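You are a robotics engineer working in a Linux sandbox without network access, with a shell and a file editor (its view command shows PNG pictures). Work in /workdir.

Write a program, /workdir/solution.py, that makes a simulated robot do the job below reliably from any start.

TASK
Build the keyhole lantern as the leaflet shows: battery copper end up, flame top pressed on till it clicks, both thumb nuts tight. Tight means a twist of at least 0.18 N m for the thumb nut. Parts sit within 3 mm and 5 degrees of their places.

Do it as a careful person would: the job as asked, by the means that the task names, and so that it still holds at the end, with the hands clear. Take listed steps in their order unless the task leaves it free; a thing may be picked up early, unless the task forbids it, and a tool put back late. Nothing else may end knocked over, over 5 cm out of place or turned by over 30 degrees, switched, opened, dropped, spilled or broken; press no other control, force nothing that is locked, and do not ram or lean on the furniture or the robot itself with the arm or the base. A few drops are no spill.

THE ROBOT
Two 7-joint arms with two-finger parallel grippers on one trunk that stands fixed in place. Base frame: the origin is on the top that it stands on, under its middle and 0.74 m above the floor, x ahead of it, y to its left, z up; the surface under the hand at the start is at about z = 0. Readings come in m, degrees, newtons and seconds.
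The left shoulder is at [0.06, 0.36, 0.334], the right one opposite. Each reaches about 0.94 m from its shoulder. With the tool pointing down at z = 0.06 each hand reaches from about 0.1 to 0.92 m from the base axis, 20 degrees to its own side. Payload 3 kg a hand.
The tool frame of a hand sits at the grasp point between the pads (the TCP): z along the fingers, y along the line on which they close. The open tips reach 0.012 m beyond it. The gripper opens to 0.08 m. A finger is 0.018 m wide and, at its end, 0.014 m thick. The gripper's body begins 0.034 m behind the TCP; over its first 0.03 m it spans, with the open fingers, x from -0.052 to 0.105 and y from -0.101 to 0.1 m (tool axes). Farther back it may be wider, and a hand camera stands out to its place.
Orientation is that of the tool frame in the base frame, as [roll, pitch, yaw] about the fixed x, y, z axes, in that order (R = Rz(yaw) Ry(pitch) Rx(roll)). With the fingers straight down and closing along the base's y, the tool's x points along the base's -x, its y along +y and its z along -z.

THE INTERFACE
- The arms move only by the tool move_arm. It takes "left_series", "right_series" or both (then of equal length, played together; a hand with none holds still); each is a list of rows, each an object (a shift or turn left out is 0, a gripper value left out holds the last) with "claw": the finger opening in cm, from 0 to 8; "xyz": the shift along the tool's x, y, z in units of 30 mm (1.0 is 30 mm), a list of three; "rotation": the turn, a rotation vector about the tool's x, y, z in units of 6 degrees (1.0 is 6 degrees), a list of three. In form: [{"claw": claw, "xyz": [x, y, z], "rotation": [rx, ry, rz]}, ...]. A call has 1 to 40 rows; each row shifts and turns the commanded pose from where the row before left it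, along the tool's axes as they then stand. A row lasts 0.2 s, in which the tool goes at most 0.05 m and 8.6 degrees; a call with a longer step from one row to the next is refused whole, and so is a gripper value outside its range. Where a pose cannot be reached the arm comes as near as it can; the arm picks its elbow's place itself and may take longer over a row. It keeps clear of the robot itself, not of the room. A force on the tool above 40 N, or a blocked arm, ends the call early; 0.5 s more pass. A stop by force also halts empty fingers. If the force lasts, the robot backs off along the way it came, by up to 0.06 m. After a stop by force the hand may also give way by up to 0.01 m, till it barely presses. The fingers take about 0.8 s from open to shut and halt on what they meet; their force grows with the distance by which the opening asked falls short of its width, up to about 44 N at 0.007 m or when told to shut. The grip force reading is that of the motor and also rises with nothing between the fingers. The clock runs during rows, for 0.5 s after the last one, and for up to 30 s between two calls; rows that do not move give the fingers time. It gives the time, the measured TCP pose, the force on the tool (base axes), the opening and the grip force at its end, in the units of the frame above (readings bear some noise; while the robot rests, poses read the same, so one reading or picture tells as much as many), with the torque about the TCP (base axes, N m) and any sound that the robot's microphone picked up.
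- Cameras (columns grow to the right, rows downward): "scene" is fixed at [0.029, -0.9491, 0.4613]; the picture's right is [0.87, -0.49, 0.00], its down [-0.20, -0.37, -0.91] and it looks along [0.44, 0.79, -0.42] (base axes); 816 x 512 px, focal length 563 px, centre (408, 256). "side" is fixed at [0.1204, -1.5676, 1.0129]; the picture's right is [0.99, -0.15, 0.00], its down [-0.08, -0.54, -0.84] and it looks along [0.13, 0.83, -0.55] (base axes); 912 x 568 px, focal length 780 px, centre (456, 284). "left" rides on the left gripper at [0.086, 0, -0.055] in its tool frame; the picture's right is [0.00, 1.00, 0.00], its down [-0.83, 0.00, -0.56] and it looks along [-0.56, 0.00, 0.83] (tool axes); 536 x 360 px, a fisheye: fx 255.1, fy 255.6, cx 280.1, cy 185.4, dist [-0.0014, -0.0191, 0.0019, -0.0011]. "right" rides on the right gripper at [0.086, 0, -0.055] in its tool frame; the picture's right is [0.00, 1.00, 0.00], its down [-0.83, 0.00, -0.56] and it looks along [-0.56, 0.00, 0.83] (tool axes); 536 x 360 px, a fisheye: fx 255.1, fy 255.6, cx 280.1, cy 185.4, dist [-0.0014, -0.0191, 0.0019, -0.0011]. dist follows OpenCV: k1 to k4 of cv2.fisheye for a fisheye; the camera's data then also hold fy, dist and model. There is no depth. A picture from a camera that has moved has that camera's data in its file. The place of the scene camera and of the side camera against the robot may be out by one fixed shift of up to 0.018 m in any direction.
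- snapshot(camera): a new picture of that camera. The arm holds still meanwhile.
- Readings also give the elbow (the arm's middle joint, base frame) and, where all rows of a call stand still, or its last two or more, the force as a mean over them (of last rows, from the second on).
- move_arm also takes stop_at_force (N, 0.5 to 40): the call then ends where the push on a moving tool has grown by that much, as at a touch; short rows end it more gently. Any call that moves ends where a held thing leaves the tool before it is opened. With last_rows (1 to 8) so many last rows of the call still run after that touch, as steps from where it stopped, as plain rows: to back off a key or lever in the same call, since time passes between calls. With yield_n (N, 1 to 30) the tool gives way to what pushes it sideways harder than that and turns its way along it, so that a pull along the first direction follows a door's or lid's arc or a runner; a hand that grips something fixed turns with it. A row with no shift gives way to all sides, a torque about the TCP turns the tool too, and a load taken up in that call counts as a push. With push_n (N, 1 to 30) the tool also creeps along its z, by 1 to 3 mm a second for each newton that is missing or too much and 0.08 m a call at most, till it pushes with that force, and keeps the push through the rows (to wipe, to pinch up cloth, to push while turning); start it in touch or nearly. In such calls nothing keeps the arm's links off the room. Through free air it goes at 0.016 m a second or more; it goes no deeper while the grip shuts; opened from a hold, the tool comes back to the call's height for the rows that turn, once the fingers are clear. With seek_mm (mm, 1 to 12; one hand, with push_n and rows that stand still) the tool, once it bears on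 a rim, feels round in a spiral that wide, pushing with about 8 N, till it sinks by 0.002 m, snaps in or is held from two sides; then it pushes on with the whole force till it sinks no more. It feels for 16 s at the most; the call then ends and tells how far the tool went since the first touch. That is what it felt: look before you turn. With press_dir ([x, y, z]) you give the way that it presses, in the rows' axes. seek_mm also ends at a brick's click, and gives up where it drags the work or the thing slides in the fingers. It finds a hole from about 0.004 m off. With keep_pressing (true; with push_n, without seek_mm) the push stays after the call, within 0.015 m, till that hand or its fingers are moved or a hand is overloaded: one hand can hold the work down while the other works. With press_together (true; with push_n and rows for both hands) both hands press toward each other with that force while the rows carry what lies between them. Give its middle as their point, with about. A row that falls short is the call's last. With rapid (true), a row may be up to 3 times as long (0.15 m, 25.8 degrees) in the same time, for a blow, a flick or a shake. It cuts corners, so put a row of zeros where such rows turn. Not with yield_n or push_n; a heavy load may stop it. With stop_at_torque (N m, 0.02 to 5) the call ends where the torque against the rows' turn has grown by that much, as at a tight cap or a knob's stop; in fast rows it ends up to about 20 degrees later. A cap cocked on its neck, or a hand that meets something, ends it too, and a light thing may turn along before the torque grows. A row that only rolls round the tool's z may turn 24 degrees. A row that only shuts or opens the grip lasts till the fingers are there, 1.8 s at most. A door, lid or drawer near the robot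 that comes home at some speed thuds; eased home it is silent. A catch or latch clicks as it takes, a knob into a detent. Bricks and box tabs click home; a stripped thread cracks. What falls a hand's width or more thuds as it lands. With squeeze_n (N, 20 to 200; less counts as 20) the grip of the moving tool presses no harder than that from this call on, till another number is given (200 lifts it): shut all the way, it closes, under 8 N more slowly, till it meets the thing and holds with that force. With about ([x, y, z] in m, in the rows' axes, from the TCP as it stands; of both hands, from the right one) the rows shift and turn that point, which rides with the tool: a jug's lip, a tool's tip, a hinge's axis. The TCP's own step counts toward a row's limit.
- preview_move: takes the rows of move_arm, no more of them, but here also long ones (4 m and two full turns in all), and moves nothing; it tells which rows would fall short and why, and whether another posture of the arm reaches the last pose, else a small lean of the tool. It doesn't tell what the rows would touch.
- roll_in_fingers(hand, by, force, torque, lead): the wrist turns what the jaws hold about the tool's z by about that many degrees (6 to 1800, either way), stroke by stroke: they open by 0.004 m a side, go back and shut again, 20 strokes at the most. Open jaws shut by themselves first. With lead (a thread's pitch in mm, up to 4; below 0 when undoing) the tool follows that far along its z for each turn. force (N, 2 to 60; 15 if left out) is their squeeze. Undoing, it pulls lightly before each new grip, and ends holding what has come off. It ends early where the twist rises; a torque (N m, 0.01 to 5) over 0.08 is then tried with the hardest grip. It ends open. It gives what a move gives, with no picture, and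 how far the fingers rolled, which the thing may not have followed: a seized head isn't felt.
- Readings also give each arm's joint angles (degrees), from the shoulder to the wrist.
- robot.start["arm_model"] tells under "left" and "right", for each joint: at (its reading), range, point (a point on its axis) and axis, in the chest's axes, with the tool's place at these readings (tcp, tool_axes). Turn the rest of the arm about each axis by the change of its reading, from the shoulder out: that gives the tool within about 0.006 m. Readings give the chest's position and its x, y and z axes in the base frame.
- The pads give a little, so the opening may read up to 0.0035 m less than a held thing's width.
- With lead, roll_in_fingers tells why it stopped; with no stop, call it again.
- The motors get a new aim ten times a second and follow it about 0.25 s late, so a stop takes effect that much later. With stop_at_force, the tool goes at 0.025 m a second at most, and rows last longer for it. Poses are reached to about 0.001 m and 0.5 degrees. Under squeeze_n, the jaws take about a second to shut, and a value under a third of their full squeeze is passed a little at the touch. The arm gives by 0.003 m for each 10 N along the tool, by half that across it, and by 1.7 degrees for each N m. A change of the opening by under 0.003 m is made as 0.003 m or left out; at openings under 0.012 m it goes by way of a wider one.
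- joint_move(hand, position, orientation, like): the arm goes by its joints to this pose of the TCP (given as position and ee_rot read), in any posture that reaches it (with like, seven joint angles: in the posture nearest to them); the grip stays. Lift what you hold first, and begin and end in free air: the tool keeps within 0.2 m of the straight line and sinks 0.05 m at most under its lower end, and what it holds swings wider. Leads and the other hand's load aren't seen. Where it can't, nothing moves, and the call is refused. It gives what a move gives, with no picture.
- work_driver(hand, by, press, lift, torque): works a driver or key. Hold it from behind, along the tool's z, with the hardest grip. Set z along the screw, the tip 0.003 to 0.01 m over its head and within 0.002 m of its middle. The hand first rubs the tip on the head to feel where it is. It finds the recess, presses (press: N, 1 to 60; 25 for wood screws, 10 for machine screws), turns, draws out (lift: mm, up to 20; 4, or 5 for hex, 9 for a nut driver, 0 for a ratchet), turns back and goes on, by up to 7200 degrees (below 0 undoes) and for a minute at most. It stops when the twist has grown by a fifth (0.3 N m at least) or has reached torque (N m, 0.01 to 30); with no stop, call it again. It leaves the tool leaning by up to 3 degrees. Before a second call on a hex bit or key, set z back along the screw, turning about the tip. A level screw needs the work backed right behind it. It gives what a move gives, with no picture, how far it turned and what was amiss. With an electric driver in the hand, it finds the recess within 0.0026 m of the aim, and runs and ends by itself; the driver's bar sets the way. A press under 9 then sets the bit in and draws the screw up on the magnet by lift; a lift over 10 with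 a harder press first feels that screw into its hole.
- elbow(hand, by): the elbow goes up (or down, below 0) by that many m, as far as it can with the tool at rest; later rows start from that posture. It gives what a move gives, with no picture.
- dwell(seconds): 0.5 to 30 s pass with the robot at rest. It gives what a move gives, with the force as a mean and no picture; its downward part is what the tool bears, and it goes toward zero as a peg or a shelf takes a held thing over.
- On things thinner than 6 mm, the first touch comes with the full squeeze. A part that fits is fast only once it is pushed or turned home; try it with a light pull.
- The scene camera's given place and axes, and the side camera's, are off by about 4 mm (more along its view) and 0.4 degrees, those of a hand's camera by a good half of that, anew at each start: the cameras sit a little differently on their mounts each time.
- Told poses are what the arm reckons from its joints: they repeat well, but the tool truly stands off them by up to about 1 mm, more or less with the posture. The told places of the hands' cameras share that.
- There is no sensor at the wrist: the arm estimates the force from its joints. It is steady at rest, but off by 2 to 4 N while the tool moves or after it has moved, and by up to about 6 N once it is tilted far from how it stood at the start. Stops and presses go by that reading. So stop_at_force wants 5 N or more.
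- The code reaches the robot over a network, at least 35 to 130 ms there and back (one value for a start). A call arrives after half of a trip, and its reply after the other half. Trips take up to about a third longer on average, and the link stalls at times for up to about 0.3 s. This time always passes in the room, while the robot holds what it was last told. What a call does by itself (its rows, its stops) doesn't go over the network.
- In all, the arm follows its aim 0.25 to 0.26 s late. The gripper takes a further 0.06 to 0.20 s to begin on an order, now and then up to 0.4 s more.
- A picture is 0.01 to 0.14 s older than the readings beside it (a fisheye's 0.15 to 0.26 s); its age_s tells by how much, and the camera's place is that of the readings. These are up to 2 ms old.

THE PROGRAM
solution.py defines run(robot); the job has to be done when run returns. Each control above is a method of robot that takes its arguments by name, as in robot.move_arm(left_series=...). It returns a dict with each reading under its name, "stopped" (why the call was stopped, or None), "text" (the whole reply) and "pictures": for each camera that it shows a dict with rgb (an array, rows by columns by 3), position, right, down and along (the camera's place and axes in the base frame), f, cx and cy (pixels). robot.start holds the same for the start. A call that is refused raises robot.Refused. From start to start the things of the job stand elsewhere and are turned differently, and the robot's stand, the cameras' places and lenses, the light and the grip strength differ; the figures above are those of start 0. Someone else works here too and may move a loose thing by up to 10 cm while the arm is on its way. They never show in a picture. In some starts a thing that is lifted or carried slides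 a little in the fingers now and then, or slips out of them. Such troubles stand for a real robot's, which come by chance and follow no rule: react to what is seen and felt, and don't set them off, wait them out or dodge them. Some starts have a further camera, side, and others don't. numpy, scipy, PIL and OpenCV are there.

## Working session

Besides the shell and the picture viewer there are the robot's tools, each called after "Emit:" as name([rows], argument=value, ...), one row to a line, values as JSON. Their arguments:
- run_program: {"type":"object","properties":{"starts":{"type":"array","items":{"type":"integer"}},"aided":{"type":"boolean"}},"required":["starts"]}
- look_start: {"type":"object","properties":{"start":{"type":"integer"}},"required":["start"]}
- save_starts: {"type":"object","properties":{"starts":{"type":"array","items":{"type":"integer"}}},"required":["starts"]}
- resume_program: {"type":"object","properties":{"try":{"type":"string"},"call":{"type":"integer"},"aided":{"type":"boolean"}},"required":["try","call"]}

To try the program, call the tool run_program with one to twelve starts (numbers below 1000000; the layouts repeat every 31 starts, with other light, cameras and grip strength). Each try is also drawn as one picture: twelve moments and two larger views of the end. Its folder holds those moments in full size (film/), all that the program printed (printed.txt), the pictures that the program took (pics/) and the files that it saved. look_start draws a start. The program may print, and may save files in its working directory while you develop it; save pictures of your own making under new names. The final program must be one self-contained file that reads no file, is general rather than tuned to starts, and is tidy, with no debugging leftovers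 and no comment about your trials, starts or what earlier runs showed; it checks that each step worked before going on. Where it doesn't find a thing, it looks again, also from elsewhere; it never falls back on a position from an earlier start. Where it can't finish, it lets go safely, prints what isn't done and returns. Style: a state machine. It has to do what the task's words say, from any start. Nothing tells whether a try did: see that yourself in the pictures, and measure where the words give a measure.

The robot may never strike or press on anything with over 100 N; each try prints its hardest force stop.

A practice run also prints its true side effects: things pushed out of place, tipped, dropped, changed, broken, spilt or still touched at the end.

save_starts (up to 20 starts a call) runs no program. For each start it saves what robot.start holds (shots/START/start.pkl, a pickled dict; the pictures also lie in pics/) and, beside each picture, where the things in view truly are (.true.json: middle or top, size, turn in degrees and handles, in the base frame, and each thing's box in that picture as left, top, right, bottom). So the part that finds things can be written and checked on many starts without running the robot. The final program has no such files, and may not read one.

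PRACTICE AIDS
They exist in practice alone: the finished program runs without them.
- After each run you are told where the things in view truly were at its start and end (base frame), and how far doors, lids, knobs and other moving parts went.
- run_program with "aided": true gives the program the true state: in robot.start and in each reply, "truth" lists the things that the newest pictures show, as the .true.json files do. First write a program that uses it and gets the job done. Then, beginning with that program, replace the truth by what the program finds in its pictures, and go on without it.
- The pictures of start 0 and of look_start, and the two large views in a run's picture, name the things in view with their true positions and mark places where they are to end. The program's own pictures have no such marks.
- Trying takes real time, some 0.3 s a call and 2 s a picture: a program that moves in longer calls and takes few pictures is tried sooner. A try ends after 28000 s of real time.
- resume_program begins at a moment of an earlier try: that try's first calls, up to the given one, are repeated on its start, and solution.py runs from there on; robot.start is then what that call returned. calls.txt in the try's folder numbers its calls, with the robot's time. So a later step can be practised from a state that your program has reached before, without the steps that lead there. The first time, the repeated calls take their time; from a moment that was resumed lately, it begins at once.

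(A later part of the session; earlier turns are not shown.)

```bash
cd /workdir && cat dev/dbg.py dev/log.sh dev/resume.py dev/x_nuts.py dev/edit.py; W=260 bash dev/log.sh runs/029_start3 'engaged|tight|loose|width|error|TROUBLE'; W=260 bash dev/log.sh runs/029_start7 'engaged|tight|loose|width|error|TROUBLE'
```

```text
import time as _time
_LOG = {'file': None, 'link': None, 'calls': 0, 't0': _time.time()}
def show(T): return f"({T[0,3]*1000:.1f},{T[1,3]*1000:.1f},{T[2,3]*1000:.1f}) yaw {heading(T[:3,0]):.1f} lean {lean(T):.1f}"
def tw(T): t = twist_between(np.eye(4), T); return np.round(np.r_[t[:3] * 1000, np.degrees(t[3:])], 2)
np.set_printoptions(suppress=True, linewidth=200)
def dbg(*a):
    if _LOG['file'] is None: _LOG['file'] = open('log.txt', 'w')
    print(f"[{_LOG['calls']} {_LOG['link'].readings['time_s'] if _LOG['link'] else 0:.0f}s]", *a, file=_LOG['file'], flush=True)
_call = Link.call
def _counted(self, control, **kw):
    _LOG['link'] = self
    reply = _call(self, control, **kw); _LOG['calls'] += 1
    if control == 'preview_move' and 'fall short' in reply['text']: dbg('   preview:', reply['text'][:250])
    if reply.get('stopped'): dbg('   stopped:', reply['stopped'][:110])
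    extra = [l for l in reply['text'].split('\n') if control != 'snapshot' and not l.startswith(('time_s', 'left_', 'right_', 'chest', 'stop', 'left joints', 'right joints', 'every row'))]
    if extra and control != 'preview_move': dbg('   said:', control, ' | '.join(extra)[:400])
    if reply.get('truth'): _LOG['truth'] = reply['truth']
    return reply
Link.call = _counted

def truth_of(part):
    T = _LOG.get('truth')
    if not T: return ''
    T = T['things'] if isinstance(T, dict) and 'things' in T else T
    try:
        c = transform(part.pose, part.shape.bounds.centre)
        ts = [t for t in T if part.kind.name.split()[-1] in t['name']]
        t = min(ts, key=lambda t: np.linalg.norm(np.array(t['centre']) - c))
        return f"TRUE-est {np.round((np.array(t['centre']) - c) * 1000, 1)} yaw {t['yaw'] - heading(part.pose[:3, 0]):.1f} tilt {t['tilt']} z {t['foot_top_z']}"
    except Exception as e:
        return f'(no truth {type(e).__name__})'
def probe(b):
    if not _LOG.get('truth'): return ''
    view = b.plan.arm.look()
    return truth_of(Thing(b.plan.part.shape, view.tool @ b.plan.grip, b.plan.part.kind))

import pickle as _pickle
_DUMP = {'records': [], 'pending': None, 'builder': None}
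_init = Builder.__init__
def _remember(self, robot):
    _init(self, robot); _DUMP['builder'] = self
Builder.__init__ = _remember
_look = Arm.look
def _looked(self):
    _flush()
    view = _look(self)
    _DUMP['pending'] = dict(call=_LOG['calls'], side=self.side, tool=view.tool, opening=self.opening, told=view.told, joints=self.joints, truth=_LOG.get('truth'), state=_LOG.get('state'), view=view)
    return view
Arm.look = _looked
def _flush():
    rec, b = _DUMP['pending'], _DUMP['builder']
    if rec is None: return
    _DUMP['pending'] = None
    view = rec.pop('view')
    rec.update(mount=view.camera.mount, drift=view.drift, tint=view.camera.bench_tint, things=[(id(t), t.kind.name, t.pose.copy()) for t in [b.world.bench, *b.world.things[1:]] if t])
    if b.plan: rec.update(part=(id(b.plan.part), b.plan.part.kind.name, b.plan.part.pose.copy()), grip=b.plan.grip, goal=b.plan.goal.name)
    _DUMP['records'].append(rec)
    _pickle.dump(_DUMP['records'], open('looks.pkl', 'wb'))
_call2 = Link.call
def _flushed(self, control, **kw):
    _flush()
    return _call2(self, control, **kw)
Link.call = _flushed
_dbg = dbg
def dbg(*a):
    if a and isinstance(a[0], str) and a[0] in State.__members__: _LOG['state'] = a[0]
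    _dbg(*a)
    if a and isinstance(a[0], str) and a[0] in State.__members__: _checkpoint(a[0])

import io as _io, zlib as _zlib
def _named(b):
    names = {('class', k): v for k, v in globals().items() if isinstance(v, type) and k in 'Thing Camera Chain Arm World Planner Plan Visit Step Shape Solid Link'.split()}
    for kind in (BENCH, BASE, RACK, *LOOSE_KINDS): names['kind', kind.name] = kind; names['shape', kind.name] = kind.shape
    for step in b.steps: names['step', step.name] = step
    names['link',] = b.link; names['stand',] = b.world.stand; names['steps',] = b.steps
    for arm in b.arms: names['chain', arm.side] = arm.chain
    return names
def _checkpoint(state):
    b = _DUMP['builder']; ids = {id(v): k for k, v in _named(b).items()}
    class P(_pickle.Pickler):
        def persistent_id(self, o): return ('none',) if isinstance(o, View) else ('class', o.__name__) if isinstance(o, type) and o is globals().get(o.__name__) and o.__module__ == Thing.__module__ else ids.get(id(o))
    f = _io.BytesIO(); P(f).dump(b.__dict__)
    with open('states.pkl', 'ab') as out: _pickle.dump((_LOG['calls'], b.link.readings['time_s'], state, _zlib.compress(f.getvalue())), out)
def _restore(robot, calls, blob):
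    b = Builder(robot); names = _named(b)
    class U(_pickle.Unpickler):
        def persistent_load(self, k): return globals()[k[1]] if k[0] == 'class' else names.get(k)
    fresh = dict(b.__dict__)
    b.__dict__.update(U(_io.BytesIO(_zlib.decompress(blob))).load())
    for old, new in zip([*fresh['arms'], fresh['world'], fresh['planner']], [*b.arms, b.world, b.planner]): new.__dict__ = {**old.__dict__, **new.__dict__}
    b.views = []; _LOG['calls'] = calls; _LOG['link'] = b.link
    return b
#!/bin/bash
# usage: log.sh runs/NNN_startS [pattern]
grep -v '\] search\|\] rack (\|route\|\] stock\|lookouts\|fixtures' $1/log.txt | grep -Ev '\] [A-Z]+ [a-z ]*$' | grep -E "${2:-.}" | sed 's/  */ /g; s/\[ /[/g; s/ \]/]/g' | cut -c1-${W:-220}
"""usage: resume.py RUN CALL [extra.py]: builds a solution that goes on from the state entered at that log call number."""
import sys, pickle, subprocess
run, call = sys.argv[1], int(sys.argv[2])
f = open(f'{run}/states.pkl', 'rb'); states = []
try:
    while True: states.append(pickle.load(f))
except EOFError: pass
n, t, state, blob = next(s for s in states if s[0] == call)
lines = [l.split() for l in open(f'{run}/calls.txt')]
m = [l for l in lines if l and l[0].isdigit() and abs(float(l[1]) - t) < 0.06]; print('state', state, 'calls.txt:', m); n = int(m[-1][0])
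extra = open(sys.argv[3]).read() if len(sys.argv) > 3 else 'def go(b, state): b.run(state)\n'
open('/tmp/_resume.py', 'w').write(f"\n{extra}\n_BLOB = {blob!r}\ndef run(robot):\n    go(_restore(robot, {n}, _BLOB), State.{state})\n")
subprocess.run(['bash', '/workdir/build.sh', '/tmp/_resume.py'])
def run(robot):
    b = Builder(robot); b.steps[:] = b.steps[-2:]
    engage = Builder.engage; errs = [1.7, -1.7, 0, 0, 0, 0, 0, 0, 0, 0]
    def off(self):
        e = errs.pop(0); dbg('   error', e)
        self.offset = shift(*self.plan.arm.aim[:3, 0] * e * MM) @ self.offset
        self.plan.arm.move(self.tool_at(10 * MM)); return engage(self)
    Builder.engage = off
    b.run()
def sub(path, old, new, count=1):
    path='/workdir/src/'+path if '/' not in path else path
    s=open(path).read(); assert old in s, (path, old); open(path,'w').write(s.replace(old,new,count))
def between(path, first, last, new):
    """Replaces from the start of `first` up to the start of `last`."""
    path='/workdir/src/'+path if '/' not in path else path
    s=open(path).read(); a=s.index(first); b=s.index(last,a+1) if last else len(s); open(path,'w').write(s[:a]+new+s[b:])
[53 84s] width 0.0252 22.1 [0.2 1.9 1.]
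[85 120s] width 0.0252 22.4 [0.2 1.7 0.5]
[98 134s] error 1.7
[102 138s] engaged [0.47 0.2 -5.47 -0.11 0.07 0.24] [-1.2 0.9 -1.9] TRUE-est [-1.2 -1.2 0.8] yaw -93.3 tilt 0 z [0.178, 0.195]
[173 275s] tight [-0.09 -0.15 0. -0.22 -0.08 -0.15 -0.1 -0.24 -0.16 -0.13 -0.13 -0.09 -0.06 -0.01 -0.03 -0.12 -0.2 -0.1 -0.16 0.08 -0.18 0.01 0.1 -0.06 0.05 -0.04 -0.14 0.08 0.07 0.13 0.05] TRUE-est [-2.1 -0.2 -2.4] yaw -43.6 tilt 0 z [0.172, 0.189]
[189 294s] width 0.0248 22.2 [0.7 1.9 0.8]
[221 328s] width 0.0252 21.3 [0.2 1.1 1.2]
[235 343s] error -1.7
[239 347s] engaged [-0.34 -0.19 -5.35 0.09 -0.08 0.09] [0.3 0.9 1.2] TRUE-est [-36.5 -150.4 -5.5] yaw -93.3 tilt 0 z [0.172, 0.189]
[353 546s] loose [-0.03 -0.11 -0.03 -0.1 -0.11 -0.05 -0.05 -0.18 -0.07 -0.19 -0.07 -0.17 -0.13 0.09 -0.15 0.04 -0.2 -0.15 0.01 -0.1 -0.01 0.04 -0.2 0.06 0.14 -0.05 0.06 -0.01 0.18 0. -0.01 -0.09 -0.2
[353 546s] TROUBLE the thumb nut 2 does not get tight
[392 597s] TROUBLE no way found to bring the thumb nut 2
[429 653s] TROUBLE no way found to bring the thumb nut 2
[466 708s] TROUBLE no way found to bring the thumb nut 2
[503 763s] TROUBLE no way found to bring the thumb nut 2
[540 820s] TROUBLE no way found to bring the thumb nut 2
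[577 875s] TROUBLE no way found to bring the thumb nut 2
[614 932s] TROUBLE no way found to bring the thumb nut 2
[58 96s] width 0.0246 30.2 [0.4 1.1 0.8]
[71 109s] error 1.7
[75 113s] engaged [0.42 -0.04 -7.25 -0.3 0.3 -0.02] [-1.4 4.9 5.8] TRUE-est [0.4 0.1 -0.4] yaw -16.1 tilt 5 z [0.177, 0.197]
[175 303s] loose [0.15 0.11 0.16 0.15 0.15 0.12 0.02 0.17 0.17 0.17 0.1 0.13 0.08 0.13 0.18 0.05 0.07 0.08 0.08 0. 0.08 0.03 0.09 0.2 0.38 0.27 0.15 0.21 0.19 0.16 0.16 0.26 0.32 0.15 0.18 0.2 0.17 0.08 0.16
[175 303s] TROUBLE the thumb nut 1 does not get tight
[222 370s] width 0.025 30.1 [1.2 1.2 0.8]
[258 416s] width 0.025 29.8 [0.3 0.2 0.6]
[298 462s] width 0.025 29.8 [0.8 0.7 0.9]
[338 508s] width 0.025 30.6 [0.7 1.5 1.1]
[381 560s] width 0.025 29.9 [0.6 2. 1.4]
[516 754s] width 0.025 30.3 [1.4 2.2 0.4]
[556 804s] width 0.025 30.2 [2.1 1.7 1.]
[596 854s] width 0.025 30.2 [0.4 2.1 0.3]
[639 903s] width 0.025 30.1 [1.2 2.1 1.1]
[679 950s] width 0.025 30.0 [0.4 1. 0.8]
```

```bash
cd /workdir && grep -h 'loose \[' runs/029_start3/log.txt runs/029_start7/log.txt -A2 | cut -c1-420; grep -h 'tight\|loose' -A1 runs/028*/log.txt | cut -c1-400; ls runs | tail -20; ls runs/029_start7; grep -n 'roll_in' runs/02*/calls.txt | head; grep -h 'said: roll' runs/*/log.txt | cut -c1-500 | head
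```

```text
[353 546s]    loose [-0.03 -0.11 -0.03 -0.1  -0.11 -0.05 -0.05 -0.18 -0.07 -0.19 -0.07 -0.17 -0.13  0.09 -0.15  0.04 -0.2  -0.15  0.01 -0.1  -0.01  0.04 -0.2   0.06  0.14 -0.05  0.06 -0.01  0.18  0.   -0.01 -0.09 -0.2
 -0.17  0.01  0.01  0.   -0.04 -0.11  0.01 -0.12 -0.02 -0.02 -0.01] TRUE-est [ -37.3 -150.4   -3.7] yaw -143.0 tilt 0 z [0.172, 0.189]
[353 546s] TROUBLE the thumb nut 2 does not get tight
--
[175 303s]    loose [0.15 0.11 0.16 0.15 0.15 0.12 0.02 0.17 0.17 0.17 0.1  0.13 0.08 0.13 0.18 0.05 0.07 0.08 0.08 0.   0.08 0.03 0.09 0.2  0.38 0.27 0.15 0.21 0.19 0.16 0.16 0.26 0.32 0.15 0.18 0.2  0.17 0.08 0.16
 0.2  0.22 0.19 0.32 0.09] TRUE-est [ 0.8  0.9 -3.4] yaw -115.9 tilt 0 z [0.172, 0.189]
[175 303s] TROUBLE the thumb nut 1 does not get tight
011_start3
012_start6
013_start3
014_start3
015_start6
016_start6
017_start6
018_start6
019_start6
020_start6
021_start6
022_start6
023_start6
024_start6
025_start4
026_start4
027_start4
028_start4
029_start3
029_start7
calls.txt
film
film.png
log.txt
looks.pkl
pics
printed.txt
solution.py
states.pkl
runs/024_start6/calls.txt:939:939 1266.7 s roll_in_fingers
runs/025_start4/calls.txt:87:87 139.6 s roll_in_fingers
runs/025_start4/calls.txt:90:90 144.3 s roll_in_fingers
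runs/026_start4/calls.txt:109:109 180.8 s roll_in_fingers
runs/026_start4/calls.txt:110:110 208.8 s roll_in_fingers
[938 1267s]    said: roll_in_fingers heard: thud | fingers rolled: 100.0 | strokes: 2
[87 140s]    said: roll_in_fingers fingers rolled: 360.0 | strokes: 3
[90 144s]    said: roll_in_fingers fingers rolled: 0.0 | strokes: 0
[109 181s]    said: roll_in_fingers fingers rolled: 360.0 | strokes: 3
[110 209s]    said: roll_in_fingers fingers rolled: 360.0 | strokes: 3
```

```bash
cd /workdir && for r in 025_start4 026_start4 027_start4 028_start4; do echo == $r; W=330 bash dev/log.sh runs/$r | tail -n +16 | head -40 | cut -c1-260; done | head -120
```

```text
== 025_start4
== 026_start4
[93 141s] drift [-0.2 -0.17 -0.22] [-0.02 0.01 -0.01] []
[97 145s] held 0.71 0.63 [0.01 -0.04 0.]
[97 145s] sighted TRUE-est [-0.9 -1.5 0.4] yaw 66.8 tilt 0 z [0.187, 0.205]
[97 145s] drift [-0.22 -0.31 0.03] [0.01 0.01 -0.01] []
[109 181s] said: roll_in_fingers fingers rolled: 360.0 | strokes: 3
[110 209s] said: roll_in_fingers fingers rolled: 360.0 | strokes: 3
== 027_start4
== 028_start4grep: runs/027_start4/log.txt: No such file or directory
```

```bash
cd /workdir && cat src/20_shapes.py
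```

```text
# ---------------------------------------------------------------- the hand and the kit

OPEN = 0.08
LENS_CIRCLE = 1.04
FINGER_SOLIDS = 6
SIDES = (-1, 1)


@cache
def jaws_shape(opening):
    """The fingers and the palm, which are all that a hand's camera sees of its own hand."""
    inner = opening / MM / 2
    sections = ((18, 0, 14.5, (-7, 12)), (20, 5, 21, (-16, -7)), (21, 8, 26.5, (-34, -16)))
    fingers = [box(width, (side * (inner + near), side * (inner + far)), z)
               for side in (-1, 1) for width, near, far, z in sections]
    shape = Shape(*fingers, box(48, 204, (-62, -34)))
    lines = ((9, (1, 9.25), (14.1, 9.25)), (9, (9.2, -3), (9.2, 8)), (9, (14.1, -3), (14.1, 8)),
             (10.5, (13.7, -6), (25.05, -22.7)), (10.5, (25.05, -23), (25.05, -29)))
    for side, (x, *ends) in itertools.product(SIDES, lines):
        shape.path([(x, side * (inner + y), z) for y, z in ends])
    return shape


@cache
def hand_shape(opening):
    camera = [box((28, 78), 14, (-102, -66)), box((74, 113), 32, (-86, -57)), box((86, 105), 32, (-57, -49))]
    return Shape(*jaws_shape(opening).solids, *camera, box(62, 204, (-122, -62)), box((-53, -28), 32, (-84, -46)),
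                 drum(92, (-290, -105)), box(56, 184, (-158, -112)))


def tip_height(tool):
    return transform(tool, [(side * 9 * MM, 0, 12 * MM) for side in SIDES])[:, 2].min()


DECK, ROD_X, ROD_TOP, SOCKET = 22.0, 78.0, 178.0, 47.0


def stand_shape():
    """The column between the arms, and the arms' feet."""
    column = [drum(100, (0, 46)), box(50, 50, (46, 90)), box((-90, 77), 52, (88, 115)), box((-30, 48), 44, (115, 170)),
              box((-75, 15), 44, (170, 260)), box((-135, -25), 44, (260, 400))]
    feet = [solid for y in (-360, 360) for solid in (
        drum(140, (0, 80), x=60, y=y), drum(122, (80, 300), x=60, y=y), box((-95, 50), (y - 95, y + 95), (0, 100)))]
    return Shape(*column, *feet)


def bench_shape():
    """The wall and the bench top, about the middle of the leaflet's lower edge."""
    shape = Shape(box((194, 400), 3000, (-100, 1500)))
    shape.path([(0, -210.5, 1), (0, 210.5, 1), (147, 210.5, 266.5), (147, -210.5, 266.5)], closed=True)
    for side in SIDES:
        shape.path([(194, side * 280, 0), (194, side * 560, 0)]).path([(-250, side * 638, 0), (100, side * 638, 0)])
    return shape


def base_shape():
    rods = [drum(5.5, (DECK, ROD_TOP), x=side * ROD_X) for side in SIDES]
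    cleats = [box((i * 62, i * 108), (j * 38, j * 83), (0, 10)) for i in SIDES for j in SIDES]
    shape = Shape(box(190, 140, (0, DECK), 'red wood'), *rods, *cleats).rectangle(190, 140, DECK).circle(60.5, DECK)
    for side in SIDES:
        shape.barrel(5.5, (DECK, 150), x=side * ROD_X).barrel(6, (162, ROD_TOP), x=side * ROD_X)
        shape.circle(6, ROD_TOP - 0.5, x=side * ROD_X)
        for end in SIDES:
            shape.rectangle(18.6, 18.6, DECK, side * SOCKET, end * SOCKET)
    return shape


def dish_shape():
    shape = Shape(drum(59, (0, 4), 'steel'), drum(59, (4, 9.9), 'steel', bore=37), drum(59, (9.9, 15), bore=53))
    for diameter, z in ((59, 0.5), (59, 15), (55, 15), (52.8, 9.9), (38.6, 9.9), (36.6, 4)):
        shape.circle(diameter, z)
    return shape.barrel(59, (0, 15))


def body_shape():
    shape = Shape(drum(36, (0, 4), 'wax'), drum(36, (4, 41.6), 'wax', bore=15))
    return shape.circle(36.2, 0.5).circle(36.3, 41.6).circle(16.8, 41.6).barrel(36.2, (0, 42))


def battery_shape():
    shape = Shape(drum(14, (0, 33.5), 'black'), drum(14, (33.5, 48.6), 'copper'), drum(5, (48.6, 50.4)))
    return shape.circle(14, 0.3).circle(14, 33.6).circle(14, 48.6).circle(5.1, 50.4).barrel(14, (0, 49))


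def flame_shape():
    shape = Shape(drum(36, (0, 14), 'wax', bore=15), drum(36, (14, 20), 'wax'), drum(5, (20, 34), 'amber'), drum(2, (34, 40)))
    shape.circle(36.2, 0.3).circle(15, 0).circle(36.3, 19.8).barrel(36.2, (0, 19))
    return shape.barrel((6.7, 10.8), (21.5, 25.6)).barrel((10.8, 8.5), (25.6, 32)).barrel((8.5, 2.7), (32, 39.5))


def tube_shape():
    shape = Shape(drum(51.2, (0, 97.7), 'amber', bore=45)).barrel(51.3, (0, 98))
    return shape.circle(51.3, 0.3).circle(45, 0).circle(51.3, 97.7).circle(45, 97.7)


def post_shape():
    """Its grooves face +x and +y, and a tenon takes up its lowest 14 mm."""
    face, wall, bottom, length = 11.8, 4.3, 6.9, (14, 144.2)
    section = [(-face, -face), (face, -face), (face, -wall), (bottom, -wall), (bottom, wall), (face, wall),
               (face, face), (wall, face), (wall, bottom), (-wall, bottom), (-wall, face), (-face, face)]
    blocks = (((-face, bottom),) * 2, ((0, face), (-face, -wall)), ((-face, -wall), (0, face)), ((wall, face),) * 2)
    shape = Shape(*(box(x, y, length, 'dark wood') for x, y in blocks), box(18, 18, (0, 14)))
    for z in length:
        shape.path([(x, y, z) for x, y in section], closed=True)
    for x, y in section:
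        if max(abs(x), abs(y)) == face:
            shape.path([(x, y, z) for z in length])
    return shape


def panel_shape():
    half = [(39.2, 2), (39.2, 128.1), (32.1, 128.1), (21.1, 118.1)]
    profile = half + [(-x, z) for x, z in reversed(half)]
    shape = Shape(box(78.4, 7.4, (0, 36), 'pale wood'), box(78.4, 7.4, (90, 118), 'pale wood'), box(78.4, 7.4, (36, 90)),
                  *(box((side * 32, side * 39.2), 7.4, (118, 128)) for side in SIDES))
    for side in SIDES:
        shape.path([(x, side * 3.7, z) for x, z in profile], closed=True)
    for x, z in profile:
        shape.path([(x, -3.7, z), (x, 0, z), (x, 3.7, z)])
    return shape


def roof_shape():
    shape = Shape(box(189.8, 139.2, (0, 12.4), 'red wood'), box(44, 44, (12, 26)), box(38, 38, (26, 29)))
    shape.rectangle(189.8, 139.2, 0).rectangle(189.8, 139.2, 12.4).rectangle(44, 44, 12.4).rectangle(44, 44, 26)
    return shape.circle(7, 12.4, x=-ROD_X).circle(7, 12.4, x=ROD_X)


def handle_shape():
    foot, toe = 7.5, 91.4
    shape = Shape(box(80, 22, (42, 52.3), 'tan wood'), box(74, 16, (52, 54))).rectangle(80.4, 21.8, 52.3)
    for side in SIDES:
        shape.solids += [box((side * 30.3, side * toe), 22, (0, foot), 'tan wood'), box((side * 30.3, side * 40), 22, (foot, 42))]
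        shape.circle(7.6, foot, x=side * 78.4).path([(-30, side * 11, 42), (30, side * 11, 42)])
        for z in (0, foot):
            shape.path([(side * 40, -11, z), (side * toe, -11, z), (side * toe, 11, z), (side * 40, 11, z)])
        for z in (foot, 41.7):
            shape.path([(side * 40, -11, z), (side * 40, 11, z)])
        for x, y in itertools.product((side * 30.3, side * 40), (-11, 11)):
            shape.path([(x, y, foot), (x, y, 42)])
    return shape


def nut_shape():
    shape = Shape(drum(16, (0, 6.5)), drum(25.5, (6.5, 16.5), 'brass', bore=6)).barrel(25.6, (6.5, 16))
    return shape.circle(24.4, 17.1).circle(6, 17.1).circle(25.6, 6.5)


def rack_shape():
    return Shape(box(220, 160, (0, 25.6), 'grey wood')).rectangle(220, 160, 25.6).rectangle(220, 160, 0)


def tray_shape():
    shape = Shape(box(160, 104, (0, 3), 'red'))
    for side in SIDES:
        shape.solids += [box(177, (side * 54, side * 60.5), (3, 30)), box((side * 82, side * 88.5), 121, (3, 30))]
        shape.path([(-70, side * 60.5, 30), (70, side * 60.5, 30)]).path([(side * 88.5, -45, 30), (side * 88.5, 45, 30)])
    return shape


def block_shape():
    return Shape(box(40, 40, (0, 20), 'grey wood')).rectangle(40, 40, 20).rectangle(40, 40, 0).circle(14.5, 20)
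```

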